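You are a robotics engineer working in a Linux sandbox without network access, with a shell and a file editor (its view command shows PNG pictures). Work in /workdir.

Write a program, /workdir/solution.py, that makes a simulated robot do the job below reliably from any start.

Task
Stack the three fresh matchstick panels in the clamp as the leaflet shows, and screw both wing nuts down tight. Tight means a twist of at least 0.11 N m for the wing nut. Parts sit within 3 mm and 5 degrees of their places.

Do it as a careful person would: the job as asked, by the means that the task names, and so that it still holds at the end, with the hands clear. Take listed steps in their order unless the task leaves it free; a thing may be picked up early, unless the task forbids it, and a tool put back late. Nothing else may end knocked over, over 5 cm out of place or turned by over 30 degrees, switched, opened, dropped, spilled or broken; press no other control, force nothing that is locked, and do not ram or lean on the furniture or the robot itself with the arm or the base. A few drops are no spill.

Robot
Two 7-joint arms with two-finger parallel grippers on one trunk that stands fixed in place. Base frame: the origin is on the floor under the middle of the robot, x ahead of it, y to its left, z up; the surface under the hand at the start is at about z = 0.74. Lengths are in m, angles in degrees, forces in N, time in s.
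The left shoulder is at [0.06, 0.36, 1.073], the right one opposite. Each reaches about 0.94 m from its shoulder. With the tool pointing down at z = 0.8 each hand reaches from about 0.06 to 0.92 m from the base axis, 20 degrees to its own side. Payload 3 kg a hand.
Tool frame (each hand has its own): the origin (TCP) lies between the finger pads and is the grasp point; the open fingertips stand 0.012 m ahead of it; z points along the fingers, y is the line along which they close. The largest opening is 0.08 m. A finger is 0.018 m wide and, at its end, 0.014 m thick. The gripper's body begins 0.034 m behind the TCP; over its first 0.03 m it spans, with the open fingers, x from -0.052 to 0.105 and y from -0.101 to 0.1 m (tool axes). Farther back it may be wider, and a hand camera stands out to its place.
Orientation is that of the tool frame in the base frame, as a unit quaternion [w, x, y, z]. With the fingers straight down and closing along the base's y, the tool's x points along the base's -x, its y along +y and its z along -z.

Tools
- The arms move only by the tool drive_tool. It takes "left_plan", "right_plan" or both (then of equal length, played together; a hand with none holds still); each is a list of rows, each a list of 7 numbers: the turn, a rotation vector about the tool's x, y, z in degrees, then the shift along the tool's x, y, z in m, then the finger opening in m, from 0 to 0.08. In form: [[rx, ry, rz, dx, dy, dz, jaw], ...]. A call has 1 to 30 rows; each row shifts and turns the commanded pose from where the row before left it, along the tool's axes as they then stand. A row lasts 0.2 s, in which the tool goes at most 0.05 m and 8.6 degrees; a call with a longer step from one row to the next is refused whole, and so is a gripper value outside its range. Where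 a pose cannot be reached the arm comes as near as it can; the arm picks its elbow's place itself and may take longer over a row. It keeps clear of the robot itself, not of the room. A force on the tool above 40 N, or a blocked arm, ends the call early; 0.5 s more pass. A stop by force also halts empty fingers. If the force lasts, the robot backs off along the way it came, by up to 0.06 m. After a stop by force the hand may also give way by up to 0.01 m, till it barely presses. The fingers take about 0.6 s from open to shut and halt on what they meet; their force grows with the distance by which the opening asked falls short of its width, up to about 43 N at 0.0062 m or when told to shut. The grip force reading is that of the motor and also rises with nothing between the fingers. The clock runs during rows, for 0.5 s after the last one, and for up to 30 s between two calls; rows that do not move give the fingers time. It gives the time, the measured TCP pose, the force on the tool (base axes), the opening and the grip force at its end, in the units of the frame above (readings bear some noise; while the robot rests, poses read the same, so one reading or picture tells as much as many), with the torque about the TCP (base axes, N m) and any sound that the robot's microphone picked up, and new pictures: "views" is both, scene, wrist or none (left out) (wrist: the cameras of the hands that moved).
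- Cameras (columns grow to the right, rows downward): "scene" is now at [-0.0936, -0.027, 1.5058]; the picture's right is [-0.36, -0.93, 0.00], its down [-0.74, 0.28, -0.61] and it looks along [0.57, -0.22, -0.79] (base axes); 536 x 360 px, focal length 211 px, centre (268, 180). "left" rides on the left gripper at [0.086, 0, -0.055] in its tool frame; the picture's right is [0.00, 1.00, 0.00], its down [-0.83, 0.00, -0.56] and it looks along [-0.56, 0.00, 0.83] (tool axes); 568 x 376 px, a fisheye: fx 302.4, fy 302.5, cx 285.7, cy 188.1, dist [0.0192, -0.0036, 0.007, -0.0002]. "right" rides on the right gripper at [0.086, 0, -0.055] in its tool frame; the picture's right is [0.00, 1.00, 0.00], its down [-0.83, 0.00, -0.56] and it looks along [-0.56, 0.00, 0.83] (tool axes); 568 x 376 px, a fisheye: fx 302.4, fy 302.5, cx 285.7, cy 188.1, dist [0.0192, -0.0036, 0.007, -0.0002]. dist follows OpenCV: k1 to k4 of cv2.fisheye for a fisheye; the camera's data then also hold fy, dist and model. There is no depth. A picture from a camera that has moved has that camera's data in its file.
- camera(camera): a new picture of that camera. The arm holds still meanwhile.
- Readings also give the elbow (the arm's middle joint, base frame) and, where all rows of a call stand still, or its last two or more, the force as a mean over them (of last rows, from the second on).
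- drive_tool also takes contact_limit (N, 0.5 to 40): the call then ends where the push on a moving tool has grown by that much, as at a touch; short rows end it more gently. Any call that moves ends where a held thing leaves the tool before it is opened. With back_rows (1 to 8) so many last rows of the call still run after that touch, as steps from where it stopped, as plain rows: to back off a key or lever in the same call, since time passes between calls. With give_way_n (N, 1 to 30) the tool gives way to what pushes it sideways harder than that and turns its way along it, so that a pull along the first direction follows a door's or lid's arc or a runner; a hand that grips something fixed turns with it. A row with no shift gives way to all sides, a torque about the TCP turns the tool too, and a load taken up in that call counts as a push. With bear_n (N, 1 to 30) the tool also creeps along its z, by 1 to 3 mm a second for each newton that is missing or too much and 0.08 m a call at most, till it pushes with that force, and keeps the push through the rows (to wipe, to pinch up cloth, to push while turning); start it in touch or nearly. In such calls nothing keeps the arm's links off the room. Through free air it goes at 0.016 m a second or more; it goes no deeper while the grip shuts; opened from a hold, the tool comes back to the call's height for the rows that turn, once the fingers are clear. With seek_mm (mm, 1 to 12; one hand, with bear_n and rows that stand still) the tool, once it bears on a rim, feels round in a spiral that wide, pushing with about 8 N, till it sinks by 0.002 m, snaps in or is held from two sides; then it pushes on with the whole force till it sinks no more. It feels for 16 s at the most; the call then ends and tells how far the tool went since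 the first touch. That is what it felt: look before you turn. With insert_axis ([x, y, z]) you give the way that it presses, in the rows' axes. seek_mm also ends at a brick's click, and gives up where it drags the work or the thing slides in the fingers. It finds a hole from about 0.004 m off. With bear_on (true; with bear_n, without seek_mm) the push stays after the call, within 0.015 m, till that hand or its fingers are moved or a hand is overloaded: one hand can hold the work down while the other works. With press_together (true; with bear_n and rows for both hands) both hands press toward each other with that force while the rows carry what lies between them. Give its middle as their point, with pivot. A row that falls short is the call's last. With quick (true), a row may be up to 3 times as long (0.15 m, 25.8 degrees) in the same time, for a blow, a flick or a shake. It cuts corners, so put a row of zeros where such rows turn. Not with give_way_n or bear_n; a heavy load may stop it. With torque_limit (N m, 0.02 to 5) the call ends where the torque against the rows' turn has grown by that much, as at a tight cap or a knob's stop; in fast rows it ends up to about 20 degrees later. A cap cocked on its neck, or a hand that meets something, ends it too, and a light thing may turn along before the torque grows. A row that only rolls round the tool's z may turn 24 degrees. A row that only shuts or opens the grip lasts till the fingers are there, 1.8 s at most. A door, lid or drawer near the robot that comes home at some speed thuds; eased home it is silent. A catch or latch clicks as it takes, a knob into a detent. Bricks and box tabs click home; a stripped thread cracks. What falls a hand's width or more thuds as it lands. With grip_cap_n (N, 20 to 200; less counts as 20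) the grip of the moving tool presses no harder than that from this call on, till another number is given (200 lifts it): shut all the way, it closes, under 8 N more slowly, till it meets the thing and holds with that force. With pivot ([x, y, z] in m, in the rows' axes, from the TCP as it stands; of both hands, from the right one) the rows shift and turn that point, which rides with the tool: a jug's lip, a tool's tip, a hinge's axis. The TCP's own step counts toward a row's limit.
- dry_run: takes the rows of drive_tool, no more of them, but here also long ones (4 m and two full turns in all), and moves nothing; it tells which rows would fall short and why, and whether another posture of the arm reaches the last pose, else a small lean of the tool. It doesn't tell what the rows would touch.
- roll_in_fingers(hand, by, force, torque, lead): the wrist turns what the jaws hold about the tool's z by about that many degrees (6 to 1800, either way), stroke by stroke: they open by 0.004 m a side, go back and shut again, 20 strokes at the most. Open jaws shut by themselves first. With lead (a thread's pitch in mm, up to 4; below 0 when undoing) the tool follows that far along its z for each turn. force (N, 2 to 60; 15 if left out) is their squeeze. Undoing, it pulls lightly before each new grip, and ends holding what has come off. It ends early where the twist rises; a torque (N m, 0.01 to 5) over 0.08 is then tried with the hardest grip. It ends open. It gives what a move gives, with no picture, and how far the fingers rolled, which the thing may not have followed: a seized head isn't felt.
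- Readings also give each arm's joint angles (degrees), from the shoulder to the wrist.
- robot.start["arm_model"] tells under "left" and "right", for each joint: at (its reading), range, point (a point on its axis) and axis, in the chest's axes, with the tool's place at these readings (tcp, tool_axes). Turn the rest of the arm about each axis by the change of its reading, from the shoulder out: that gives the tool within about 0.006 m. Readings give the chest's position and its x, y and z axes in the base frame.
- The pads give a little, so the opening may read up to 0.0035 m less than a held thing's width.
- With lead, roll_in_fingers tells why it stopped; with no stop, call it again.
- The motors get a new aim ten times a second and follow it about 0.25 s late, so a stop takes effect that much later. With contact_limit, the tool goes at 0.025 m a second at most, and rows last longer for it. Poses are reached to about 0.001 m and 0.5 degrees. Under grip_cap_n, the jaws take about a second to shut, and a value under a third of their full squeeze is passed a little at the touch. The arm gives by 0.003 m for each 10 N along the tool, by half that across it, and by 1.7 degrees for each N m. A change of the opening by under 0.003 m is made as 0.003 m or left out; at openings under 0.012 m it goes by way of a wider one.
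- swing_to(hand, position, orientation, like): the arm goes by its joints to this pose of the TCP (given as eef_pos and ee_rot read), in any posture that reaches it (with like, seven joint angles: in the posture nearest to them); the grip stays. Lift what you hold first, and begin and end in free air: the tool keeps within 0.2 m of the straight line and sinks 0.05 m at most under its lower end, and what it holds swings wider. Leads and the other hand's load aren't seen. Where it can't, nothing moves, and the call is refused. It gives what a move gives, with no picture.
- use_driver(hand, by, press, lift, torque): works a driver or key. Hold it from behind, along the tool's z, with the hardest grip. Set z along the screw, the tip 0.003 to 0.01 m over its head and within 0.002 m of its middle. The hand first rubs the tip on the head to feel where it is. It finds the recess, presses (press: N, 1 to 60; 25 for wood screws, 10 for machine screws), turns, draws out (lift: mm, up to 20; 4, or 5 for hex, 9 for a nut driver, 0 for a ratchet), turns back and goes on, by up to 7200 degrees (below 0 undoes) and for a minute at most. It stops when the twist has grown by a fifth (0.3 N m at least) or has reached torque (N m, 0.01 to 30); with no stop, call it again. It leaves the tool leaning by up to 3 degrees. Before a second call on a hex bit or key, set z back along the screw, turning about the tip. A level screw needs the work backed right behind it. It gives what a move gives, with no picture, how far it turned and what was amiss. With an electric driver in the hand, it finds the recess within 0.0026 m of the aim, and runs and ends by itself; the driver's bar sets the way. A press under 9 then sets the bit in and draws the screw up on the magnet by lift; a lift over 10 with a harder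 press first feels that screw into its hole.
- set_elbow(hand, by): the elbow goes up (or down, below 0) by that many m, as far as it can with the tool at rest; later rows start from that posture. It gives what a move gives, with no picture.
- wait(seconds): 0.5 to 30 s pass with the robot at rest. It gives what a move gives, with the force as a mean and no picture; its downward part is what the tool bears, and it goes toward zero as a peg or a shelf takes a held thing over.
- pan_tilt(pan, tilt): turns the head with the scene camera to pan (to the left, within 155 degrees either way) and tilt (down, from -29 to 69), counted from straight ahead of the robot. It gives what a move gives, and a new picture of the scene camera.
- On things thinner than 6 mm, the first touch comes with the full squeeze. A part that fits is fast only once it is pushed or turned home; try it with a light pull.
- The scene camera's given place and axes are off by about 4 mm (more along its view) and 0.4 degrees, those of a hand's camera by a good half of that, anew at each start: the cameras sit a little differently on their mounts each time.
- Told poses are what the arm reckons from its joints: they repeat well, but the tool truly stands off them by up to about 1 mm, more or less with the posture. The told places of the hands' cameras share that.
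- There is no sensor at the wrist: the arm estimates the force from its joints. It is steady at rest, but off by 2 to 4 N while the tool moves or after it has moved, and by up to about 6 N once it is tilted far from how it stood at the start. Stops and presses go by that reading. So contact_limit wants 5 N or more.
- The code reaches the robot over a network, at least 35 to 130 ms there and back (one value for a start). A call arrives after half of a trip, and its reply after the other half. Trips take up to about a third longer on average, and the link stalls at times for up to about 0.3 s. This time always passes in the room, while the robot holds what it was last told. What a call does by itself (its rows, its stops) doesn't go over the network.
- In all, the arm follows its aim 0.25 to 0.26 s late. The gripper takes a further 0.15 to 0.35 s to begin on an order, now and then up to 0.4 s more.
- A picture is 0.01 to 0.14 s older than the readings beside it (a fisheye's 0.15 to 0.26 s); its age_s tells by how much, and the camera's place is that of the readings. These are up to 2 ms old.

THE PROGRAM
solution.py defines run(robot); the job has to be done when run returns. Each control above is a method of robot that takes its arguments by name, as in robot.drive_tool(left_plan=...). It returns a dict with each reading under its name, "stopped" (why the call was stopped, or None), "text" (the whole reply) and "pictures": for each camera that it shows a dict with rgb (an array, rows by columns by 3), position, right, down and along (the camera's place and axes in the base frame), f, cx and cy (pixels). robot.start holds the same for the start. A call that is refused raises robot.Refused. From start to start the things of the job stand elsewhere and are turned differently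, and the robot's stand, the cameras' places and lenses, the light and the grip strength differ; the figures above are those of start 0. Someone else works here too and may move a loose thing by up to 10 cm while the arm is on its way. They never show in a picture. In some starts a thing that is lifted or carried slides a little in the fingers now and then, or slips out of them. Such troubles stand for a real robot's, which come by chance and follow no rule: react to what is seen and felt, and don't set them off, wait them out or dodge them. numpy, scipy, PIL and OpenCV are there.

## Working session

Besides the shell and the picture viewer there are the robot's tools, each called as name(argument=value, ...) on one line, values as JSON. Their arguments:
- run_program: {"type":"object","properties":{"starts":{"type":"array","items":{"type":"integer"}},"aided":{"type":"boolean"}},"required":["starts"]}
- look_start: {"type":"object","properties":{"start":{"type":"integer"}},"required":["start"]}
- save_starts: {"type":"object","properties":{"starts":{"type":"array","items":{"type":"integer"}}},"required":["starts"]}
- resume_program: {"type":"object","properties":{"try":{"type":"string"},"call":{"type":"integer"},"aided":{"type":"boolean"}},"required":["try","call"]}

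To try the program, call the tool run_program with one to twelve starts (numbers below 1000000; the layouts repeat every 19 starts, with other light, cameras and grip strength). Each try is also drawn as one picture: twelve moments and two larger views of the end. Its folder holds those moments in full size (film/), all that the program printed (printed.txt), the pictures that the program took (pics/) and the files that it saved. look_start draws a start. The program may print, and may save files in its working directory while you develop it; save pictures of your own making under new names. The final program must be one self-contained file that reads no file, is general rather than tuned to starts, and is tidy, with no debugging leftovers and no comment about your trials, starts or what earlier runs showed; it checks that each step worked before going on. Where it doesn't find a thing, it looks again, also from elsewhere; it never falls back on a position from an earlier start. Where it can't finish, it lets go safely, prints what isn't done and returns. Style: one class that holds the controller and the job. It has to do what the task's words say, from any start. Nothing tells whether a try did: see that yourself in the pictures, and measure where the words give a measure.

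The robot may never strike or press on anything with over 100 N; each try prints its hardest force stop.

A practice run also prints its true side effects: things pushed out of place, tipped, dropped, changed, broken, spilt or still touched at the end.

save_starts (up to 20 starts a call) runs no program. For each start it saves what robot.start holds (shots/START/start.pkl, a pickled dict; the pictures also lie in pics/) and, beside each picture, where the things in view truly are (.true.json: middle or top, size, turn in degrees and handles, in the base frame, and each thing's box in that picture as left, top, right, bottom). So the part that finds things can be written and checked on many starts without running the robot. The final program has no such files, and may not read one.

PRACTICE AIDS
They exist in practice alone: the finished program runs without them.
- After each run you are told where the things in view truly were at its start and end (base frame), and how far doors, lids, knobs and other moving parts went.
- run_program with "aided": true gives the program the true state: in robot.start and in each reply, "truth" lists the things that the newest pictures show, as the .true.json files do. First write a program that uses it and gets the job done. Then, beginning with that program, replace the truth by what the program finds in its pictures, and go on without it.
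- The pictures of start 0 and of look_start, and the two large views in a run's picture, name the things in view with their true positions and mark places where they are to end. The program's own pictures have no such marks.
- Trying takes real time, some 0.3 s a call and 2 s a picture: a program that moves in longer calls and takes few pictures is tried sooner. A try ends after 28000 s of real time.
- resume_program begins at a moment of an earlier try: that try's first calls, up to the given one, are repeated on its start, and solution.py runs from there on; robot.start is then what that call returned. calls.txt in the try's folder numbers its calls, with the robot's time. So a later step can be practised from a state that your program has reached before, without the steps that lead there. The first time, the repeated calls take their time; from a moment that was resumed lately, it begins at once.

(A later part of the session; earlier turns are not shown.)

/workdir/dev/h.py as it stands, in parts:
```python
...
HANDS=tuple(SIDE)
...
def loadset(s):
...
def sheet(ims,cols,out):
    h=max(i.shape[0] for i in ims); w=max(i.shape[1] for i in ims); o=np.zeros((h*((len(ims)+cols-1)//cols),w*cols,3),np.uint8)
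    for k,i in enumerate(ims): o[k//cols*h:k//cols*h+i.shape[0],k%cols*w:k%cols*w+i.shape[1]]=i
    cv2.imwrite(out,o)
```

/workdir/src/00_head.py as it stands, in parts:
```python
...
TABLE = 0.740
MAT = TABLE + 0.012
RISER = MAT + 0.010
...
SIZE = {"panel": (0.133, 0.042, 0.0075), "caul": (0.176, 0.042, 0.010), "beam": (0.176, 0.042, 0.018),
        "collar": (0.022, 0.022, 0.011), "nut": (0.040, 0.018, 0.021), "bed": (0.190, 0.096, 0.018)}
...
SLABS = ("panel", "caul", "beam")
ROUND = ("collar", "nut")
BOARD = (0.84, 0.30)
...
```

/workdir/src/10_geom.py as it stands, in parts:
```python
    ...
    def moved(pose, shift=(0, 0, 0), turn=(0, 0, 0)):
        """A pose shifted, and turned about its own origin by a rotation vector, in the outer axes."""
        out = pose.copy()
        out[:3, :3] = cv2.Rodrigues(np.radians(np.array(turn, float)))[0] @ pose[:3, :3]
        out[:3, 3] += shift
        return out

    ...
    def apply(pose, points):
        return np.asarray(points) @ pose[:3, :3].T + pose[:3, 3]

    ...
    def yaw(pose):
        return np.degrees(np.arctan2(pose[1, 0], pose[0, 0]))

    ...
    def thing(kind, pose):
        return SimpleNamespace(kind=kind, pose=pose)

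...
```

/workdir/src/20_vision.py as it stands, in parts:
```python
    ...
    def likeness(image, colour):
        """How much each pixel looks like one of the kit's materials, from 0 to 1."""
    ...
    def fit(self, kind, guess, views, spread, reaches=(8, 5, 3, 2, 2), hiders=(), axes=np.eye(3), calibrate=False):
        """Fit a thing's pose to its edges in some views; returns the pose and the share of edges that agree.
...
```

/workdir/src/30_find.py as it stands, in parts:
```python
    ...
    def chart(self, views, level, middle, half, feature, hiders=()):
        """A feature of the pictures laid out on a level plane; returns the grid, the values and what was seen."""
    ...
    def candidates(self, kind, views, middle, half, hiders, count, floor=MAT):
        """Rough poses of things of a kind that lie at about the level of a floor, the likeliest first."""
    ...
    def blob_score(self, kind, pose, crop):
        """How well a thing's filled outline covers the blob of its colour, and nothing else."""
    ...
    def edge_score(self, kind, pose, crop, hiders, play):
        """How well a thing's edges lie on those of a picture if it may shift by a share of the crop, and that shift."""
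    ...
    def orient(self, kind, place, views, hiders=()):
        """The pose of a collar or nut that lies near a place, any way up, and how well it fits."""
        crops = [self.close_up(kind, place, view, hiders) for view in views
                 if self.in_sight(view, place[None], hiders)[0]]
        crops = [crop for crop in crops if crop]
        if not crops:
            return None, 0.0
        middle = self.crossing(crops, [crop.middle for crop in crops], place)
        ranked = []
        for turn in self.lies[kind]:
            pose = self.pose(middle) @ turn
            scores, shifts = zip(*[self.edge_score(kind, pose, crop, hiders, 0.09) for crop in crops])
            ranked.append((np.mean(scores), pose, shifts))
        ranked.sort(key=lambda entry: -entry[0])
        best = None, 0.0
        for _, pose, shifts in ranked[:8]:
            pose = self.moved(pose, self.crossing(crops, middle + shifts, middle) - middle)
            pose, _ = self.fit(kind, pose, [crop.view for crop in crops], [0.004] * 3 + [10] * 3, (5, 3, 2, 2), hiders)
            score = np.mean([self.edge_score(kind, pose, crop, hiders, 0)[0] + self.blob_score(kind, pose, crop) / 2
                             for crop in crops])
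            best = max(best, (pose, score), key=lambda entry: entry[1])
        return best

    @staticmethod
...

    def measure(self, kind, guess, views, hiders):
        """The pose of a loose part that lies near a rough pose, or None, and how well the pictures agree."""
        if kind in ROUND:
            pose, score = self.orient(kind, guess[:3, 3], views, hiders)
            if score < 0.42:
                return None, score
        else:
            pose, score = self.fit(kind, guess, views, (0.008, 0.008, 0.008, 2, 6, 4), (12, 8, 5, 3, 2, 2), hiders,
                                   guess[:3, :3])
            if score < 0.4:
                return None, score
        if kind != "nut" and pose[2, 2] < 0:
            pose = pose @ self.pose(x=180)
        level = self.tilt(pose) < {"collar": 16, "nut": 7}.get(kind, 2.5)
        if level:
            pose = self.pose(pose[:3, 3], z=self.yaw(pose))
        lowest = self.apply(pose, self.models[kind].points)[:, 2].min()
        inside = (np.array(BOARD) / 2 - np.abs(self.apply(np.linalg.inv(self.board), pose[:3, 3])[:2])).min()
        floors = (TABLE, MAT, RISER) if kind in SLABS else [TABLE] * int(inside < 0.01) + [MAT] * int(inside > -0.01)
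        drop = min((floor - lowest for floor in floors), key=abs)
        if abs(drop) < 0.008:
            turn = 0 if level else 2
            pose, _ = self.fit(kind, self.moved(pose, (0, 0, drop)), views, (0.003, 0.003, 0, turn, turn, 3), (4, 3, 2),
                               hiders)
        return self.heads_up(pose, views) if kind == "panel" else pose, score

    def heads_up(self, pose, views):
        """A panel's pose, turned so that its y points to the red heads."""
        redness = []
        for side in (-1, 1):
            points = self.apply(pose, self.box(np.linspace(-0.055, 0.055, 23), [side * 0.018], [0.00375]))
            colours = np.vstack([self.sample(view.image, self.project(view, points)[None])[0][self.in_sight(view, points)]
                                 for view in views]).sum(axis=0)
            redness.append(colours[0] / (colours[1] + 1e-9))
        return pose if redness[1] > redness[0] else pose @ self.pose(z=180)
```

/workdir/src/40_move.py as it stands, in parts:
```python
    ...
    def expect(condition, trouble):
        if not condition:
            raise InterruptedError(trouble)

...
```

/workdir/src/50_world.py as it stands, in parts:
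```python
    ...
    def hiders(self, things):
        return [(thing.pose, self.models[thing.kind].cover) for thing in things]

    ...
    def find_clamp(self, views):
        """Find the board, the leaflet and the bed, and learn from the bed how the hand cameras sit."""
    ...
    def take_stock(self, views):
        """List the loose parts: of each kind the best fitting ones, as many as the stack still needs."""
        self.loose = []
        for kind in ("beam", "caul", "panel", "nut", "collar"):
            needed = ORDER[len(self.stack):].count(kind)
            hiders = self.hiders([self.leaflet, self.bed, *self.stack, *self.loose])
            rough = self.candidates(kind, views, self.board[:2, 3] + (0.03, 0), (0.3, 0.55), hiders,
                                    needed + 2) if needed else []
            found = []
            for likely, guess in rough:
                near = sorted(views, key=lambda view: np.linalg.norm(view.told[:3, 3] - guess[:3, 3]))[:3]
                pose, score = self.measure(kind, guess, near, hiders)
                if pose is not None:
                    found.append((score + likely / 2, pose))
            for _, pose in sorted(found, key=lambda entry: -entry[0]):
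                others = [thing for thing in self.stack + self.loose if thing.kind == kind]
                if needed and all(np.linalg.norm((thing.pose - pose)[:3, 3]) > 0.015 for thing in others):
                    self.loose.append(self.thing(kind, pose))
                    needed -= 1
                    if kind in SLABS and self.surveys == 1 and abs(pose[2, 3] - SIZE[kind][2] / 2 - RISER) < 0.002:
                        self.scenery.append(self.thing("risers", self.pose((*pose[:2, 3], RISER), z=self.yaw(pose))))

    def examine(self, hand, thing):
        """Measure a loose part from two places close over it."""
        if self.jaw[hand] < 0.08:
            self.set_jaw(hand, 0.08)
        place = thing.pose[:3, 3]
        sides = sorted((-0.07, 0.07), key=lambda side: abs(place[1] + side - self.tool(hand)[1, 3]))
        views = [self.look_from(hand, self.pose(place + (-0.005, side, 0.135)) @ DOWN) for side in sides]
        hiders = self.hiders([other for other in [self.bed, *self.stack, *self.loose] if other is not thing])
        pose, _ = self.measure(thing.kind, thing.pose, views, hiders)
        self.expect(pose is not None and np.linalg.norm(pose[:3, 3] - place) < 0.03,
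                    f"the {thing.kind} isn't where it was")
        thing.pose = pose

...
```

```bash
        self.held = held
        self.rise(hand, 0.02)

    def free_spots(self, held):
        """Tool poses that lay a held part on the board, as upright as can be and easy to take again."""
        near, wide, flat = self.relief(0.004), self.relief(0.02), self.relief(0)
        points = self.models[held.kind].points
        up = held.pose[:3, 2]
        pitch = np.degrees(np.arctan2(up[0], -up[2]))
        spots = self.apply(self.board, self.box(np.arange(-0.38, 0.39, 0.02), np.arange(-0.12, 0.13, 0.02), [0]))
        local = np.abs(self.apply(np.linalg.inv(self.bed.pose), spots))
        spots = spots[np.hypot((local[:, 0] - STUD_X).clip(0), local[:, 1]) > 0.13]
        away = np.linalg.norm(spots - self.tool(held.hand)[:3, 3], axis=1)
        spots = spots[np.argsort(away + self.chance.uniform(0, 0.1 * self.setbacks, len(spots)))]
        for share in (1, 0.8, 0.5):
            lean = self.pose(y=share * np.clip(pitch, -30, 60)) @ DOWN
            turns = (0, 90, 270, 180) if held.kind in SLABS else range(0, 360, 30)
            for spot, turn in itertools.product(spots, turns):
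                tool = self.pose(z=turn + self.yaw(self.bed.pose) - self.yaw(lean @ held.pose)) @ lean
                part = self.apply(tool @ held.pose, points)
                shift = spot - (*part.mean(axis=0)[:2], part[:, 2].min())
                tool, floor = self.moved(tool, shift), (part + shift) * (1, 1, 0) + (0, 0, MAT)
                if self.above(wide, floor).min() < -0.001 or self.above(flat, floor).max() > 0.001:
                    continue
                if not self.in_reach(held.hand, tool) or not self.serves(held.kind, spot):
                    continue
                drop = max(0.001 - self.room(near, tool, held.width + 0.014), 0)
                if drop < 0.008:
                    yield self.moved(tool, (0, 0, drop)), drop

    def serves(self, kind, spot):
        """Whether one hand reaches both a spot and a place on the stack."""
        places = [spot] + [self.seats(kind)[0][:3, 3]]
        return any(all(self.stretch(hand, self.pose(place) @ DOWN) < -0.02 for place in places) for hand in SIDE)

    def put_down(self):
        """Lay the held part on a free spot of the board, setting it upright if it lay on its side."""
        held, hand = self.held, self.held.hand
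        spots = itertools.islice(self.free_spots(held), 40)
        tool, drop = next((spot for spot in spots if self.can_reach(hand, spot[0])), (None, 0))
        if tool is None:
            raise RuntimeError(f"there is no room to put the {held.kind} down")
        self.travel(hand, tool)
        self.lower(hand, self.moved(tool, (0, 0, -0.002 * (drop == 0))))
        pose = self.tool(hand) @ held.pose
        self.release(0.014)
        self.loose.append(self.thing(held.kind, self.pose((*pose[:2, 3], MAT + SIZE[held.kind][2] / 2), z=self.yaw(pose))))

    def release(self, spare=0.011):
        hand, width, self.held = self.held.hand, self.held.width, None
        self.set_jaw(hand, width + spare)
        self.rise(hand, 0.03)

EOF
cat > src/70_job.py <<'EOF'
    # ---------------------------------------------------------------- stacking

    def seats(self, kind):
        """Where a part of a kind belongs next: its pose on the stack, or on each stud that lacks one."""
        below = ORDER[:max(ORDER.index(kind), len(self.stack) if kind in SLABS else 0)]
        level = sum(SIZE[other][2] / (2 if other == "collar" else 1) for other in below) + SIZE[kind][2] / 2
        if kind in SLABS:
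            return [self.bed.pose @ self.pose((0, 0, level), z=turn) for turn in ((0,) if kind == "panel" else (0, 180))]
        seats = [self.bed.pose @ self.pose((side * STUD_X, 0, level)) for side in (-1, 1)]
        return [seat for seat in seats if all(np.linalg.norm((thing.pose - seat)[:3, 3]) > 0.006 for thing in self.stack)]

    def place_for(self, held, heights):
        """The tool pose that seats a held part on the stack, or None if its grip doesn't serve for that."""
        if held.kind == "nut" and held.width > SIZE["nut"][1]:
            return None
        pose = held.pose
        if held.kind in ROUND:
            if self.tilt(DOWN @ pose) > 12:
                return None
            pose = DOWN @ self.pose((DOWN @ pose)[:3, 3], z=self.yaw(DOWN @ pose))
        for seat in sorted(self.seats(held.kind), key=lambda seat: SIDE[held.hand] * seat[1, 3]):
            if held.kind in ROUND:
                turn = 90 * (held.kind == "nut") - self.twist(held.hand, seat @ np.linalg.inv(pose))
                seat = self.moved(seat, turn=(0, 0, turn))
            tool = seat @ np.linalg.inv(pose)
            if (self.tilt(tool @ DOWN) < 20 and self.in_reach(held.hand, tool)
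                    and self.room(heights, tool, held.width + 0.011) > -0.001 * (held.kind in ROUND)):
                return tool
        return None

    def put_on(self):
        """Put the held part on the stack, feeling for the studs, and let go of it."""
        held, hand = self.held, self.held.hand
        nudges = [(0, 0, 0), (0, 0, 0), (1.2, 0, 0), (-1.2, 0, 0), (0, 1.2, 0), (0, -1.2, 0), (0, 0, 0.7), (0, 0, -0.7),
                  (1.2, 1.2, 0), (-1.2, -1.2, 0), (-1.2, 1.2, 0), (1.2, -1.2, 0)]
        for attempt, (x, y, turn) in enumerate(nudges if held.kind in SLABS else nudges[:1]):
            if attempt in (0, 1, 6):
                self.view_bed()
                tool = self.place_for(held, self.relief(0.002, self.stack))
                self.expect(tool is not None, f"the {held.kind} sits badly in the fingers")
            seat = tool @ held.pose
            climb = BED + STUD_TOP - seat[2, 3] + SIZE[held.kind][2] / 2
            entry = self.moved(tool, (x / 1000, y / 1000, climb + 0.004), (0, 0, turn))
            if attempt in (0, 1, 6):
                self.travel(hand, entry)
                self.expect(self.lower(hand, entry) < 0.003, "something lies on the studs")
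            self.settle(hand, entry, 0.0005 if held.kind in SLABS else 0.002)
            short = self.sink(hand, tool[2, 3] - 0.004) - 0.004
            if held.kind == "nut" or held.kind == "collar" and short > 0.004:
                self.play(hand, [[0] * 6] * 3, bear_n=5, seek_mm=5)
                short = self.tool(hand)[2, 3] - tool[2, 3]
            if held.kind == "nut":
                self.expect(0.003 < climb - short < 0.01, "the nut didn't find the stud")
                return self.run_down(tool)
            if short < 0.003:
                self.release()
                self.stack.append(self.thing(held.kind, seat))
                return None
            self.play(hand, self.rows(hand, [self.moved(self.tool(hand), (0, 0, climb + 0.004 - short))], 0.005),
                      contact_limit=8)
        raise InterruptedError(f"the {held.kind} didn't go down on the stack")

    # ---------------------------------------------------------------- screwing

    def turn_back(self, hand):
        """Let go of the nut, turn the hand back by half a turn, and grip the nut again."""
        self.set_jaw(hand, 0.056)
        self.play(hand, [[0, 0, -22.5, 0, 0, 0]] * 8)
        self.set_jaw(hand, 0, grip_cap_n=200)
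        self.expect(0.014 < self.width(hand) < 0.022, "the nut isn't between the fingers")

    def run_down(self, home):
        """Start the held nut on its thread and turn it down by half turns till it meets its collar."""
        nut, hand = self.thing("nut", home @ self.held.pose), self.held.hand
        self.held = None
        for stroke in range(18):
            if stroke < 2:
                self.play(hand, [[0, 0, 20, 0, 0, 0]] * 9, bear_n=6)
            else:
                fall = np.clip(self.tool(hand)[2, 3] - home[2, 3], 0, LEAD / 2)
                if not self.play(hand, [[0, 0, 12, 0, 0, fall / 15]] * 15, torque_limit=0.3) and self.wind(hand, 0.25):
                    break
            if self.twist(hand, self.tool(hand)) < TWIST_RANGE - 180:
                self.turn_back(hand)
        else:
            raise RuntimeError("a wing nut doesn't come down on its collar")
        nut.hand, nut.grip = hand, self.tool(hand)
        self.stack.append(nut)
        self.set_jaw(hand, 0.056)
        self.rise(hand, 0.03)

    def wind(self, hand, twist):
        """Turn the gripped nut on in small steps, and tell whether it came to resist with a twist."""
        felt = [self.state[hand + "_torque"][2]]
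        for _ in range(22):
            if len(felt) > 2 and np.mean(felt[-3:]) > twist:
                return True
            if self.twist(hand, self.tool(hand)) < -TWIST_RANGE:
                self.turn_back(hand)
            step = 0 if felt[-1] > twist + 0.1 else 4
            self.play(hand, [[0, 0, step, 0, 0, 0]])
            felt.append(self.state[hand + "_torque"][2])
        return False

    def tighten(self, nut):
        """Grip a seated nut as it was left, and turn it tight."""
        hand, grip = nut.hand, nut.grip
        if self.twist(hand, grip) < TWIST_RANGE - 180:
            grip = self.moved(grip, turn=(0, 0, 180))
        self.set_jaw(hand, 0.056)
        self.travel(hand, grip)
        self.expect(self.lower(hand, grip) < 0.003, "the hand met something on its way to a nut")
        self.set_jaw(hand, 0, grip_cap_n=200)
        self.expect(0.014 < self.width(hand) < 0.022, "the nut isn't between the fingers")
        tight = self.wind(hand, TIGHT)
        nut.grip = self.tool(hand)
        self.set_jaw(hand, 0.056)
        self.rise(hand, 0.03)
        self.expect(tight, "a nut didn't come tight")

    # ---------------------------------------------------------------- the job

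    def make_room(self):
        """Move those parts away from the bed that couldn't be gripped beside the full stack."""
        full = [self.thing("beam", self.seats("beam")[0]), *[self.thing("nut", seat) for seat in self.seats("nut")]]
        for thing in list(self.loose):
            others = full + [other for other in self.loose if other is not thing and other.kind in ROUND]
            if thing.kind in ROUND + ("beam",) and not any(
                    grip.cost < 7 and self.in_reach(hand, grip.pose) for grip in self.grips(thing, others) for hand in SIDE):
                self.pick(thing)
                self.put_down()

    def add(self, kind):
        """Bring the next part of the stack, regripping it on the board where its first grip doesn't serve."""
        for _ in range(5):
            things = [thing for thing in self.loose if thing.kind == kind]
            self.expect(things, f"no {kind} was found")
            self.pick(things[-1])
            if self.place_for(self.held, self.relief(0.002, self.stack)) is not None:
                return self.put_on()
            self.put_down()
        raise InterruptedError(f"the {kind} doesn't come to lie well")

    def let_go(self):
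        """Put down what is held, open both hands and lift them off the work."""
        if self.held:
            self.put_down()
        for hand in SIDE:
            if self.tool(hand)[2, 3] < 0.9:
                self.set_jaw(hand, max(self.width(hand) + 0.01, 0.03))
                self.rise(hand, 0.03)

    def insist(self, step, *arguments):
        """Do a step; after a setback, let go, look over the table again and try once more."""
        for self.setbacks in range(8):
            try:
                if self.setbacks:
                    self.let_go()
                if self.setbacks or not self.bed:
                    self.survey()
                return step(*arguments)
            except InterruptedError as trouble:
                print(f"Setback: {trouble}.")
        raise RuntimeError("too many setbacks")

    def run(self):
        try:
            self.insist(self.make_room)
            for kind in ORDER:
                self.insist(self.add, kind)
            first, second = self.stack[-2:]
            for nut in (second, first, second):
                self.insist(self.tighten, nut)
            print("The stack is clamped and both wing nuts are tight.")
        except (RuntimeError, self.robot.Refused) as trouble:
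            print(f"Stopped: {trouble}. Not done: {', '.join(ORDER[len(self.stack):] + ('tightening the nuts',))}.")
        for hand in SIDE:
            self.park(hand)


def run(robot):
    ClampJob(robot).run()
EOF
cat > dev/wrap.py <<'EOF'


# ======== development wrapper
import time as _t, pickle as _p, traceback as _tb
np.set_printoptions(suppress=True,linewidth=200,precision=1)
_N={'fresh panel':'panel','caul':'caul','clamp beam':'beam','collar':'collar','wing nut':'nut','clamp bed':'bed','clamp kit leaflet':'leaflet','clamp kit board':'board'}
class _Robot:
    def __init__(s,r): s.r=r; s.start=r.start; s.Refused=r.Refused; s.n=0; s.truth=[]; s.log=open('log.txt','w'); s.pics=0
    def __getattr__(s,name):
        def call(**k):
            out=getattr(s.r,name)(**k); s.n+=1
            if name=='camera': s.pics+=1
            if out.get('truth') is not None: s.truth=out['truth']
            h=next((h for h in SIDE if h+'_plan' in k),None)
            if name=='drive_tool':
                print(s.n,h[0],len(k[h+'_plan']),{a:b for a,b in k.items() if 'plan' not in a},out[h+'_eef_pos'],'F',out[h+'_wrist_force'],'T',out[h+'_torque'],'w',out[h+'_gripper_width'],'j7',out[h+'_joint angles'][6],out['clock'],out['stopped'] or '',[l for l in out['text'].split('\n') if 'sound' in l or 'heard' in l or 'micro' in l] or '',file=s.log,flush=True)
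            else: print(s.n,name,out['text'][:150].replace('\n',' ') if name=='dry_run' else s.pics,file=s.log,flush=True)
            return out
        return call
class Dev(ClampJob):
    def say(s,*a): print('[%d]'%s.robot.n,*a); print('   >>',*a,file=s.robot.log,flush=True)
    def err(s,kind,pose):
        T=[t for t in s.robot.truth if _N.get(t['name'])==kind]
        d='%s (%.0f %.0f %.0f) y%.1f t%.0f'%(kind,*(pose[:3,3]*1e3),s.yaw(pose),s.tilt(pose))
        if not T: return d
        t=min(T,key=lambda t:np.linalg.norm(pose[:2,3]-t['centre'][:2]))
        return d+' err %s y%.1f truetilt %s'%((pose[:3,3]-t['centre'])*1e3,(s.yaw(pose)-t['yaw']+90)%180-90,t['tilt'])
    def look(s,hand):
        v=super().look(hand); v.n=s.robot.n
        _p.dump(dict(hand=hand,pic=v.lens,tool=v.tool,jaw=s.width(hand),mount=s.mount,truth=s.robot.truth,held=s.held,bed=s.bed,stack=s.stack,loose=s.loose,scenery=s.scenery),open('v%04d.pkl'%v.n,'wb')); return v
    def take_stock(s,views):
        super().take_stock(views); s.say('stock',', '.join('%s(%.0f %.0f %.0f y%.0f t%.0f)'%(t.kind,*(t.pose[:3,3]*1e3),s.yaw(t.pose),s.tilt(t.pose)) for t in s.loose))
    def examine(s,hand,thing):
        super().examine(hand,thing); s.say('examined',hand[0],s.err(thing.kind,thing.pose),'score %.2f'%s.score)
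    def measure(s,*a):
        r=super().measure(*a); s.score=r[1]; print('      measure',a[0],a[1][:3,3]*1e3,'%.2f'%r[1],None if r[0] is None else r[0][:3,3]*1e3,file=s.robot.log); return r
    def fit(s,kind,*a,**k):
        r=super().fit(kind,*a,**k); s.share=r[1]; s.top=max(getattr(s,'top',0),r[1]); return r
    def choose_grip(s,thing,hand):
        h,g=super().choose_grip(thing,hand); s.say('grip',h[0],'cost %.1f w%.0f open%.0f pitch%.0f lean%.0f twist%.0f z%.1f'%(g.cost,g.handle.width*1e3,g.opening*1e3,g.pitch,s.tilt(g.pose@DOWN),s.twist(h,g.pose),g.pose[2,3]*1e3)); return h,g
    def lower(s,hand,goal,**k):
        print('      lower; last share %.2f'%s.share,file=s.robot.log); return super().lower(hand,goal,**k)
    def measure_held(s,view):
        p=s.held.pose; s.top=0
        try: super().measure_held(view)
        finally: a=s.gap(p,s.held.pose); s.note=getattr(s,'note','')+' held %s %s %.2f'%(a[0]*1e3,a[1],s.top)
    def view_bed(s):
        s.note=''; p=s.bed.pose
        try: super().view_bed()
        finally: a=s.gap(p,s.bed.pose); s.say(s.note,'bed',a[0]*1e3,'%.2f'%a[1][2],'%.2f'%s.share)
    def sink(s,hand,level,*a,**k):
        r=super().sink(hand,level,*a,**k)
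        if r>0.0055: s.say('sink short %.1f at %.1f'%(r*1e3,s.tool(hand)[2,3]*1e3))
        return r
    def put_down(s):
        super().put_down(); s.say('put down',s.err(s.loose[-1].kind,s.loose[-1].pose))
    def wind(s,hand,twist):
        n=s.robot.n; r=super().wind(hand,twist); s.say('wind',twist,r,s.robot.n-n,'steps z %.1f'%(s.tool(hand)[2,3]*1e3),s.state[hand+'_torque'][2]); return r
    def insist(s,step,*a):
        s.say('==',step.__name__,*[x for x in a if isinstance(x,str)],'t',s.state['clock']); 
        _p.dump({k:v for k,v in s.__dict__.items() if k in('mount','gain','jaw','board','leaflet','bed','scenery','loose','stack','surveys')},open('state%04d.pkl'%s.robot.n,'wb'))
        return super().insist(step,*a)
def run(robot):
    t=_t.time(); j=Dev(_Robot(robot))
    try: j.run()
    except Exception: print(_tb.format_exc())
    print('calls',j.robot.n,'pics',j.robot.pics,'real %.0f'%(_t.time()-t))
EOF
cat > dev/mk.sh <<'EOF'
#!/bin/bash
cd /workdir; cat src/*.py dev/wrap.py > solution.py; python3 -m py_compile solution.py && echo built
EOF
chmod +x dev/mk.sh; dev/mk.sh
cat > dev/h.py <<'EOF'
import sys,pickle,glob,time,numpy as np,cv2
from scipy.spatial.transform import Rotation as Rot
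np.set_printoptions(suppress=True,linewidth=220,precision=2)
exec(compile(''.join(open(f).read() for f in sorted(glob.glob('/workdir/src/*.py'))),'main','exec'))
HANDS=tuple(SIDE)
NAMES={'fresh panel':'panel','caul':'caul','clamp beam':'beam','collar':'collar','wing nut':'nut','clamp bed':'bed','clamp kit leaflet':'leaflet','clamp kit board':'board'}
def blank(): return ClampJob(SimpleNamespace(start={}))
def tool(pos,q):
    T=np.eye(4); T[:3,:3]=Rot.from_quat([q[1],q[2],q[3],q[0]]).as_matrix(); T[:3,3]=pos; return T
def loadset(s):
    d=pickle.load(open(f'/workdir/data/{s}.pkl','rb')); j=blank(); V=[]; T={}
    for v in d['views']:
        w=j.make_view(v['hand'],v['pic'],tool(v['pos'],v['rot']),v['jaw']); w.tag=v['tag']; V.append(w)
        for t in v['truth']: T[(t['name'],round(t['centre'][0],2),round(t['centre'][1],2))]=t
    for t in d['start']['truth']: T[(t['name'],round(t['centre'][0],2),round(t['centre'][1],2))]=t
    things=[]
    for t in T.values():
        k=NAMES.get(t['name'])
        if k:
            c=np.array(t['centre'],float)
            if k=='bed': c[2]=BED
            if k=='panel': c[2]=RISER+0.00375
            if k in('collar','nut') and t['tilt'] in(0,180): c[2]=t['foot_top_z'][0]+SIZE[k][2]/2
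            things.append((k,j.pose(c,z=t['yaw']),t))
    return j,V,things
def loadview(run,n,j=None):
    """view n of a dev run, with the job's state at that moment"""
    d=pickle.load(open(glob.glob(f'/workdir/runs/{run}*')[0]+'/v%04d.pkl'%n,'rb')); j=j or blank()
    for k in('mount','held','bed','stack','loose','scenery'): setattr(j,k,d[k])
    if j.scenery: j.board=j.scenery[1].pose; j.leaflet=j.scenery[2]
    v=j.make_view(d['hand'],d['pic'],d['tool'],d['jaw']); v.truth=d['truth']; return j,v
def overlay(j,m,pose,sc=3,crop=True,pad=20):
    v=m.view; im=np.clip(v.image*110,0,255).astype(np.uint8)[:,:,::-1]
    px=j.project(v,j.apply(pose,m.points))
    lo=np.maximum(px.min(0)-pad,0).astype(int); hi=(px.max(0)+pad).astype(int)
    if not crop: lo=np.array([0,0]); hi=np.array([568,376])
    im=im[lo[1]:hi[1],lo[0]:hi[0]]
    if sc>20: sc=sc/max(im.shape[:2])
    im=cv2.resize(im,None,fx=sc,fy=sc,interpolation=cv2.INTER_CUBIC)
    for p,f,w,o in zip(px,m.found,m.weight,m.outline):
        a=tuple(np.round((p-lo+.5)*sc-.5).astype(int)); b=tuple(np.round((f-lo+.5)*sc-.5).astype(int))
        if w>0.1: cv2.line(im,a,b,(0,0,255),1)
        cv2.circle(im,a,1,((0,255,0) if o else (255,255,0)) if w>0.25 else (255,0,255),-1)
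    return im
def sheet(ims,cols,out):
    h=max(i.shape[0] for i in ims); w=max(i.shape[1] for i in ims); o=np.zeros((h*((len(ims)+cols-1)//cols),w*cols,3),np.uint8)
    for k,i in enumerate(ims): o[k//cols*h:k//cols*h+i.shape[0],k%cols*w:k%cols*w+i.shape[1]]=i
    cv2.imwrite(out,o)
EOF
cat > dev/t13.py <<'EOF'
from h import *
for s in map(int,sys.argv[1:]):
    j,V,things=loadset(s); S=[v for v in V if v.tag=='survey']; t0=time.time()
    B={h:[v for v in V if v.hand==h and v.tag=='bed'] for h in HANDS}
    j.look_from=lambda h,p:B[h].pop(0); j.surveys=1
    j.find_clamp(S); j.take_stock(S); t1=time.time()
    out=[]
    for t in j.loose+[j.bed,j.scenery[1]]:
        q=min([x for x in things if x[0]==t.kind],key=lambda x:np.linalg.norm((x[1]-t.pose)[:3,3]))
        out.append('%s %.0f/%.0f'%(t.kind[:2],np.linalg.norm((q[1]-t.pose)[:2,3])*1e3,(t.pose-q[1])[2,3]*1e3)+('t%.0f'%j.tilt(t.pose) if j.tilt(t.pose)>.1 else '')+('y%.0f'%j.yaw(t.pose) if t.kind=='panel' and abs(j.yaw(t.pose)+90)>1 else ''))
    full=[j.thing("beam", j.seats("beam")[0]), *[j.thing("nut", seat) for seat in j.seats("nut")]]
    g=[]
    for t in j.loose:
        if t.kind in ROUND+('beam',):
            o=full+[x for x in j.loose if x is not t and x.kind in ROUND]
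            g.append('%s %.1f'%(t.kind[:2],min([x.cost for x in j.grips(t,o) for h in HANDS if j.in_reach(h,x.pose)],default=99)))
    print(s,len(j.loose),len(j.scenery),' '.join(out),'| grips',' '.join(g),'%.0fs %.0fs'%(t1-t0,time.time()-t1))
EOF
export OMP_NUM_THREADS=1 OPENBLAS_NUM_THREADS=1; python3 dev/t13.py 0 1 2 3 4 5 6 7 8 > /tmp/a.txt 2>&1 &  python3 dev/t13.py 9 10 11 12 13 14 15 16 17 > /tmp/b.txt 2>&1; wait; cat /tmp/a.txt /tmp/b.txt
```

```text
built
0 10 9 be 2/0 ca 1/0 ca 1/0 pa 1/0 pa 1/0 pa 1/0 nu 1/-0t123 nu 0/0 co 2/0 co 1/0 be 1/-0 bo 1/1 | grips be 0.0 nu 14.1 nu 0.0 co 2.7 co 0.0 10s 0s
1 10 9 be 0/-0t8 ca 1/1t2 ca 0/0 pa 0/0 pa 1/0 pa 1/1t4 nu 0/0 nu 1/1t91 co 1/0 co 1/0 be 1/0 bo 1/1 | grips be 1.4 nu 3.7 nu 10.8 co 2.7 co 4.2 11s 0s
2 9 8 be 1/0 ca 1/0 ca 1/0 pa 2/0 pa 3/2t2 pa 1/0 nu 1/0 co 2/0 co 1/3t21 be 3/-0 bo 1/1 | grips be 0.8 nu 8.0 co 0.0 co 1.9 9s 0s
3 10 9 be 1/0 ca 1/0 ca 1/0 pa 0/0 pa 0/0 pa 1/2t4 nu 1/1t5 nu 1/0 co 1/0 co 1/0 be 1/0 bo 0/1 | grips be 0.0 nu 3.0 nu 1.0 co 1.5 co 5.6 12s 0s
4 10 9 be 1/0 ca 1/0 ca 1/0 pa 1/0 pa 1/0 pa 1/0 nu 0/0 nu 1/0 co 0/0 co 0/0 be 1/-0 bo 0/1 | grips be 3.6 nu 0.0 nu 3.0 co 0.0 co 0.0 11s 1s
5 10 9 be 1/0 ca 1/0 ca 1/0 pa 1/0 pa 1/0 pa 0/2t2 nu 0/0 nu 0/0 co 0/0 co 2/4t23 be 1/-0 bo 0/1 | grips be 0.0 nu 0.0 nu 0.0 co 0.0 co 2.4 10s 1s
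6 10 9 be 1/0t7 ca 1/1t3 ca 1/1t1 pa 0/0 pa 0/0 pa 0/0 nu 0/0 nu 1/1t87 co 0/0 co 1/0 be 0/0 bo 1/1 | grips be 1.5 nu 4.0 nu 9.8 co 4.3 co 2.7 11s 0s
7 10 9 be 1/0 ca 0/0 ca 1/0 pa 1/0 pa 1/0 pa 3/0 nu 0/0 nu 0/0 co 3/0 co 1/0 be 1/0 bo 1/1 | grips be 0.0 nu 2.7 nu 3.0 co 1.5 co 1.5 12s 0s
8 10 8 be 2/1t4 ca 0/0 ca 1/0 pa 0/0 pa 1/3t4 pa 0/0 nu 1/0 nu 1/2t11 co 0/0 co 2/4t23 be 1/0 bo 1/1 | grips be 0.5 nu 1.0 nu 1.9 co 0.0 co 4.4 12s 1s
9 10 9 be 0/0 ca 1/0 ca 1/2t6 pa 1/0 pa 1/0 pa 1/0 nu 1/2t15 nu 1/1t89 co 1/0 co 1/0 be 1/0 bo 0/1 | grips be 99.0 nu 3.5 nu 99.0 co 0.0 co 0.0 10s 0s
10 10 9 be 2/2t6 ca 1/0 ca 2/0 pa 1/0 pa 0/0 pa 1/0 nu 1/0 nu 1/1t92 co 0/0 co 1/0 be 1/0 bo 1/1 | grips be 0.7 nu 2.8 nu 10.2 co 0.0 co 0.0 10s 0s
11 10 9 be 1/0 ca 1/0 ca 1/0 pa 1/0 pa 1/0 pa 1/0 nu 1/0 nu 1/0 co 1/0 co 1/0 be 1/1 bo 1/1 | grips be 0.0 nu 0.0 nu 1.4 co 1.5 co 0.0 10s 0s
12 10 9 be 1/0 ca 0/0 ca 1/0 pa 1/0 pa 1/1t3 pa 0/0 nu 2/0 nu 1/0t24 co 2/0 co 1/0 be 2/-0 bo 1/1 | grips be 0.0 nu 0.0 nu 3.7 co 1.5 co 5.7 10s 0s
13 10 9 be 1/1t6 ca 1/0 ca 1/2t8 pa 0/0 pa 1/0 pa 1/0 nu 0/0 nu 1/0 co 1/0 co 1/0 be 0/-0 bo 0/1 | grips be 0.7 nu 1.5 nu 1.0 co 3.2 co 1.5 11s 1s
14 9 8 be 1/0t8 ca 1/0 ca 0/0 pa 1/1t5 pa 1/0 pa 1/2t3 nu 2/0 co 1/0 co 1/3t20 be 0/-0 bo 1/1 | grips be 1.2 nu 2.5 co 7.2 co 2.8 9s 0s
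15 10 9 be 0/0 ca 1/1t9 ca 1/0 pa 2/0 pa 2/0 pa 2/0 nu 1/0 nu 1/0 co 2/0 co 1/0 be 2/-0 bo 2/1 | grips be 0.0 nu 5.8 nu 0.0 co 0.0 co 0.0 10s 0s
16 10 9 be 3/-9t5 ca 1/0 ca 0/0 pa 2/0 pa 2/0 pa 1/0 nu 1/0 nu 1/0 co 1/0 co 0/0 be 1/-0 bo 1/1 | grips be 3.4 nu 0.0 nu 1.0 co 0.0 co 5.7 11s 1s
17 10 9 be 1/0 ca 1/0 ca 1/0 pa 1/0 pa 1/0 pa 1/2t4 nu 0/0 nu 0/0 co 1/0 co 1/0 be 1/-0 bo 0/1 | grips be 0.8 nu 1.0 nu 0.0 co 7.2 co 0.0 11s 0s
```

```bash
cd /workdir && python3 - <<'EOF'
s=open('/workdir/src/30_find.py').read()
a=s.index('    def measure('); b=s.index('    def heads_up')
s=s[:a]+'''    def measure(self, kind, guess, views, hiders):
        """The pose of a loose part that lies near a rough pose, and the share of its edges that the views confirm.

        A pose that rests on the table, the board or the risers is preferred, and a level one most.
        """
        if kind in ROUND:
            guess = self.orient(kind, guess[:3, 3], views, hiders)
            if guess is None:
                return None, 0.0
        spread, reaches = ((0.001,) * 3 + (2,) * 3, (3, 2)) if kind in ROUND else ((0.008,) * 3 + (2, 6, 4), (12, 8, 5, 3, 2))
        free, share = self.fit(kind, guess, views, spread, reaches, hiders, guess[:3, :3])
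        if kind != "nut" and free[2, 2] < 0:
            free = free @ self.pose(x=180)
        inside = (np.array(BOARD) / 2 - np.abs(self.apply(np.linalg.inv(self.board), free[:3, 3])[:2])).min()
        floors = [TABLE] * int(inside < SIZE[kind][0] / 2) + [MAT] * int(inside > -0.01) + [RISER] * (kind in SLABS)
        starts = [(free, 2, 0.06)] + [(self.pose(free[:3, 3], z=self.yaw(free)), 0, 0.13)] * int(self.tilt(free) < 30)
        options = [(share, free, share)]
        for floor, (start, tilt, bonus) in itertools.product(floors, starts):
            drop = floor - self.apply(start, self.models[kind].points)[:, 2].min()
            if abs(drop) < 0.013:
                pose, share = self.fit(kind, self.moved(start, (0, 0, drop)), views, (0.004, 0.004, 0, tilt, tilt, 3),
                                       (6, 4, 3, 2), hiders)
                options.append((share + bonus - 8 * abs(drop), pose, share))
        _, pose, share = max(options, key=lambda option: option[0])
        return self.heads_up(pose, views) if kind == "panel" else pose, share

'''+s[b:]
s=s.replace('''        """The pose of a collar or nut that lies near a place, any way up, and how well it fits."""''','''        """The pose of a collar or nut that lies near a place, any way up; None if nothing of its colour is there."""''')
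s=s.replace('''        if not crops:
            return None, 0.0
''','''        if not crops:
            return None
''')
s=s.replace('''        best = None, 0.0
        for _, pose, shifts in ranked[:8]:''','''        fits = []
        for _, pose, shifts in ranked[:8]:''')
s=s.replace('''            score = np.mean([self.edge_score(kind, pose, crop, hiders, 0)[0] + self.blob_score(kind, pose, crop) / 2
                             for crop in crops])
            best = max(best, (pose, score), key=lambda entry: entry[1])
        return best
''','''            fits.append(pose)
        return max(fits, key=lambda pose: sum(self.edge_score(kind, pose, crop, hiders, 0)[0]
                                              + self.blob_score(kind, pose, crop) / 2 for crop in crops))
''')
open('/workdir/src/30_find.py','w').write(s)
s=open('/workdir/src/50_world.py').read()
s=s.replace('''                if pose is not None:
                    found.append((score + likely / 2, pose))''','''                if score > 0.25:
                    found.append((score + likely, pose))''')
s=s.replace('''        pose, _ = self.measure(thing.kind, thing.pose, views, hiders)
        self.expect(pose is not None and np.linalg.norm(pose[:3, 3] - place) < 0.03,
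                    f"the {thing.kind} isn't where it was")''','''        pose, share = self.measure(thing.kind, thing.pose, views, hiders)
        self.expect(share > 0.35 and np.linalg.norm(pose[:3, 3] - place) < 0.03, f"the {thing.kind} isn't where it was")''')
open('/workdir/src/50_world.py','w').write(s)
s=open('/workdir/dev/t13.py').read()
s=s.replace("    j.find_clamp(S);","""    LOG=[]; m0=j.measure
    def m(kind,guess,*a):
        r=m0(kind,guess,*a); d=min(np.linalg.norm((x[1]-(guess if r[0] is None else r[0]))[:2,3]) for x in things if x[0]==kind); LOG.append((kind,d<0.008,r[1])); return r
    j.measure=m
    j.find_clamp(S);""")
s=s.replace("'| grips',' '.join(g),","'|',' '.join('%s %.2f/%.2f'%(k[:2],min([l[2] for l in LOG if l[0]==k and l[1]],default=0),max([l[2] for l in LOG if l[0]==k and not l[1]],default=0)) for k in SLABS+ROUND),")
open('/workdir/dev/t13.py','w').write(s)
EOF
export OMP_NUM_THREADS=1 OPENBLAS_NUM_THREADS=1; python3 dev/t13.py 0 1 2 3 4 5 6 7 8 > /tmp/a.txt 2>&1 &  python3 dev/t13.py 9 10 11 12 13 14 15 16 17 > /tmp/b.txt 2>&1; wait; cat /tmp/a.txt /tmp/b.txt
```

```text
0 10 8 be 2/0 ca 1/0 ca 1/0 pa 0/3t1 pa 1/0 pa 1/0 nu 0/0 nu 1/-0t123 co 2/0 co 1/0 be 1/-0 bo 1/1 | pa 0.82/0.64 ca 0.90/0.15 be 0.73/0.07 co 0.76/0.59 nu 0.70/0.00 11s 0s
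1 10 9 be 0/-0t8 ca 0/0 ca 0/0 pa 0/0 pa 1/0 pa 1/0 nu 1/3t91 nu 0/0 co 1/0 co 1/0 be 1/0 bo 1/1 | pa 0.85/0.85 ca 0.90/0.41 be 0.95/0.29 co 0.73/0.44 nu 0.83/0.00 12s 0s
2 9 9 be 1/0 ca 1/0 ca 1/0 pa 2/0 pa 2/0 pa 1/0 nu 1/0 co 2/0 co 1/0 be 3/-0 bo 1/1 | pa 0.83/0.97 ca 0.87/0.09 be 0.88/0.18 co 0.71/0.00 nu 0.87/0.00 9s 0s
3 10 9 be 1/0 ca 1/0 ca 1/0 pa 0/0 pa 0/0 pa 0/0 nu 1/0 nu 1/0 co 1/0 co 1/0 be 1/0 bo 0/1 | pa 0.81/0.95 ca 0.86/0.43 be 0.84/0.30 co 0.75/0.55 nu 0.69/0.00 14s 0s
4 10 8 be 1/0 ca 1/0 ca 1/0 pa 1/3t1 pa 1/0 pa 1/0 nu 0/0 nu 1/0 co 0/0 co 0/0 be 1/-0 bo 0/1 | pa 0.84/0.56 ca 0.88/0.11 be 0.87/0.20 co 0.78/0.54 nu 0.88/0.00 13s 1s
5 10 9 be 1/0 ca 1/0 ca 1/0 pa 0/2t2 pa 1/0 pa 1/0 nu 0/0 nu 0/0 co 0/0 co 2/4t24 be 1/-0 bo 0/1 | pa 0.91/0.57 ca 0.87/0.33 be 0.75/0.05 co 0.74/0.52 nu 0.87/0.00 12s 1s
6 10 9 be 1/0t7 ca 1/0 ca 1/0 pa 1/0 pa 0/0 pa 0/0 nu 1/1t87 nu 0/0 co 0/0 co 1/2t13 be 0/0 bo 1/1 | pa 0.89/0.60 ca 0.66/0.13 be 0.84/0.41 co 0.74/0.36 nu 0.72/0.00 12s 0s
7 10 9 be 1/0 ca 0/0 ca 1/0 pa 3/0 pa 1/0 pa 1/0 nu 0/0 nu 0/0 co 3/3t1 co 1/0 be 1/0 bo 1/1 | pa 0.86/0.73 ca 0.91/0.45 be 0.90/0.05 co 0.79/0.51 nu 0.80/0.00 13s 1s
8 10 8 be 2/0 ca 0/0 ca 1/0 pa 0/2t2 pa 1/3t3 pa 0/0 nu 1/0 nu 1/0 co 0/0 co 2/4t23 be 1/0 bo 1/1 | pa 0.66/0.93 ca 0.94/0.26 be 0.92/0.06 co 0.76/0.49 nu 0.84/0.00 13s 1s
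9 10 9 be 0/0 ca 1/0 ca 1/0 pa 1/0 pa 1/0 pa 1/0 nu 1/0 nu 1/1t89 co 1/0 co 1/0 be 1/0 bo 0/1 | pa 0.63/0.61 ca 0.91/0.13 be 0.88/0.28 co 0.68/0.46 nu 0.85/0.00 11s 0s
10 10 9 be 3/-3t3 ca 1/0 ca 2/0 pa 1/0 pa 0/0 pa 1/0 nu 1/0 nu 1/-2t92 co 0/0 co 2/2t14 be 1/0 bo 1/1 | pa 0.85/0.90 ca 0.83/0.32 be 0.89/0.28 co 0.78/0.61 nu 0.69/0.00 11s 1s
11 10 9 be 1/0 ca 1/0 ca 1/0 pa 1/0 pa 1/0 pa 1/0 nu 1/0 nu 1/0 co 1/0 co 1/0 be 1/1 bo 1/1 | pa 0.86/0.94 ca 0.82/0.27 be 0.91/0.32 co 0.72/0.42 nu 0.68/0.00 11s 0s
12 10 9 be 1/0 ca 0/0 ca 1/0 pa 1/0 pa 1/0 pa 0/0 nu 2/0 nu 1/-3 co 2/0 co 1/0 be 2/-0 bo 1/1 | pa 0.78/0.65 ca 0.74/0.19 be 0.95/0.36 co 0.77/0.53 nu 0.62/0.00 12s 0s
13 10 9 be 1/0 ca 1/0 ca 0/0 pa 0/0 pa 1/0 pa 1/0 nu 0/0 nu 1/0 co 1/0 co 1/0 be 0/-0 bo 0/1 | pa 0.89/0.94 ca 0.93/0.47 be 0.76/0.18 co 0.77/0.59 nu 0.90/0.00 13s 1s
14 9 9 be 1/-2t7 ca 1/0 ca 0/0 pa 1/0 pa 1/0 pa 1/0 nu 2/0 co 1/0 co 1/0 be 0/-0 bo 1/1 | pa 0.86/0.97 ca 0.61/0.43 be 0.78/0.25 co 0.67/0.13 nu 0.74/0.00 11s 0s
15 10 9 be 0/0 ca 1/0 ca 1/0 pa 2/0 pa 2/0 pa 2/0 nu 1/0 nu 1/0 co 2/0 co 1/0 be 2/-0 bo 2/1 | pa 0.82/0.97 ca 0.85/0.12 be 0.80/0.27 co 0.79/0.00 nu 0.80/0.00 12s 0s
16 10 8 be 2/-5t3 ca 1/0 ca 0/0 pa 2/3t2 pa 2/0 pa 1/0 nu 1/0 nu 1/0 co 0/0 co 1/0 be 1/-0 bo 1/1 | pa 0.79/0.81 ca 0.86/0.21 be 0.82/0.10 co 0.70/0.54 nu 0.81/0.00 12s 1s
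17 10 9 be 1/0 ca 1/0 ca 1/0 pa 1/0 pa 1/0 pa 1/0 nu 0/0 nu 0/0 co 1/0 co 1/0 be 1/-0 bo 0/1 | pa 0.82/0.58 ca 0.89/0.11 be 0.90/0.42 co 0.85/0.62 nu 0.85/0.00 13s 0s
```

```bash
cd /workdir && cat > dev/t14.py <<'EOF'
from h import *
ims=[]
for s in (2,14):
    j,V,things=loadset(s); S=[v for v in V if v.tag=='survey']
    B={h:[v for v in V if v.hand==h and v.tag=='bed'] for h in HANDS}
    j.look_from=lambda h,p:B[h].pop(0); j.surveys=1
    j.find_clamp(S); j.take_stock(S)
    print([t['centre'] for k,p,t in things if k=='nut'],[(t.kind,t.pose[:2,3]) for t in j.loose if t.kind in('nut','beam')])
    H=j.hiders([j.leaflet,j.bed]+[t for t in j.loose if t.kind in SLABS])
    for k in('nut','panel'):
        for a,p in j.candidates(k,S,j.board[:2,3]+(0.03,0),(0.3,0.55),H if k=='nut' else H[:2],5):
            near=sorted(S,key=lambda v:np.linalg.norm(v.told[:3,3]-p[:3,3]))[:3]; r=j.measure(k,p,near,H if k=='nut' else H[:2]); print(k,'%.2f'%a,p[:3,3]*1e3,r[1],r[0] is not None and r[0][:3,3]*1e3)
    g,l,seen=j.chart(S,MAT,j.board[:2,3]+(0.03,0),(0.3,0.55),lambda im:im[...,1],H); g,n,_=j.chart(S,MAT,j.board[:2,3]+(0.03,0),(0.3,0.55),lambda im:j.likeness(im,'brass'),H)
    im=np.dstack([l*80*seen,l*80*seen,np.maximum(l*80,n*255)*seen]).clip(0,255).astype(np.uint8); ims.append(cv2.resize(im[::-1,::-1],None,fx=2,fy=2))
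sheet(ims,2,'dev/a.png')
EOF
python3 dev/t14.py
```

```text
[[0.439, 0.131, 0.762], [0.675, -0.098, 0.762]] [('beam', array([ 0.66, -0.3 ])), ('nut', array([ 0.68, -0.1 ]))]
nut 0.57 [658.08 104.48 762.5 ] 0.0 False
nut 0.55 [682.08 -93.52 762.5 ] 0.8728370221327967 [675.12 -96.89 762.5 ]
nut 0.53 [586.08 110.48 762.5 ] 0.0 False
nut 0.47 [679.08 104.48 762.5 ] 0.0 False
nut 0.43 [ 634.08 -159.52  762.5 ] 0.0 False
panel 0.96 [574.08 164.48 755.75] 0.8470425138632163 [573.83 166.81 765.75]
panel 0.95 [484.08 164.48 755.75] 0.8273208273208275 [484.12 166.4  765.75]
panel 0.94 [664.08 167.48 755.75] 0.890018484288355 [663.97 167.12 765.75]
panel 0.48 [ 682.08 -555.52  755.75] 0.5545371219065078 [ 693.57 -569.78  743.75]
panel 0.47 [541.08 -72.52 755.75] 0.9725576289791438 [552.89 -69.71 756.93]
[[0.588, -0.181, 0.762], [0.61, -0.053, 0.762]] [('beam', array([ 0.63, -0.42])), ('nut', array([ 0.61, -0.05]))]
nut 0.55 [445.97 -27.64 762.5 ] 0.0 False
nut 0.53 [607.97 -45.64 762.5 ] 0.7441579371474618 [608.59 -52.4  762.5 ]
nut 0.50 [556.97  53.36 762.5 ] 0.0 False
nut 0.49 [547.97 176.36 762.5 ] 0.0 False
nut 0.49 [463.97  59.36 762.5 ] 0.0 False
panel 0.94 [382.97 113.36 755.75] 0.9486166007905137 [382.74 115.16 765.75]
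panel 0.94 [472.97 113.36 755.75] 0.9879852125693162 [473.39 115.13 765.75]
panel 0.92 [562.97 113.36 755.75] 0.8618732261116369 [563.13 115.03 765.75]
panel 0.47 [ 439.97 -123.64  755.75] 0.966442953020134 [ 452.11 -119.22  755.75]
panel 0.47 [ 577.97 -606.64  755.75] 0.5713172252533127 [ 588.82 -621.63  739.04]
```

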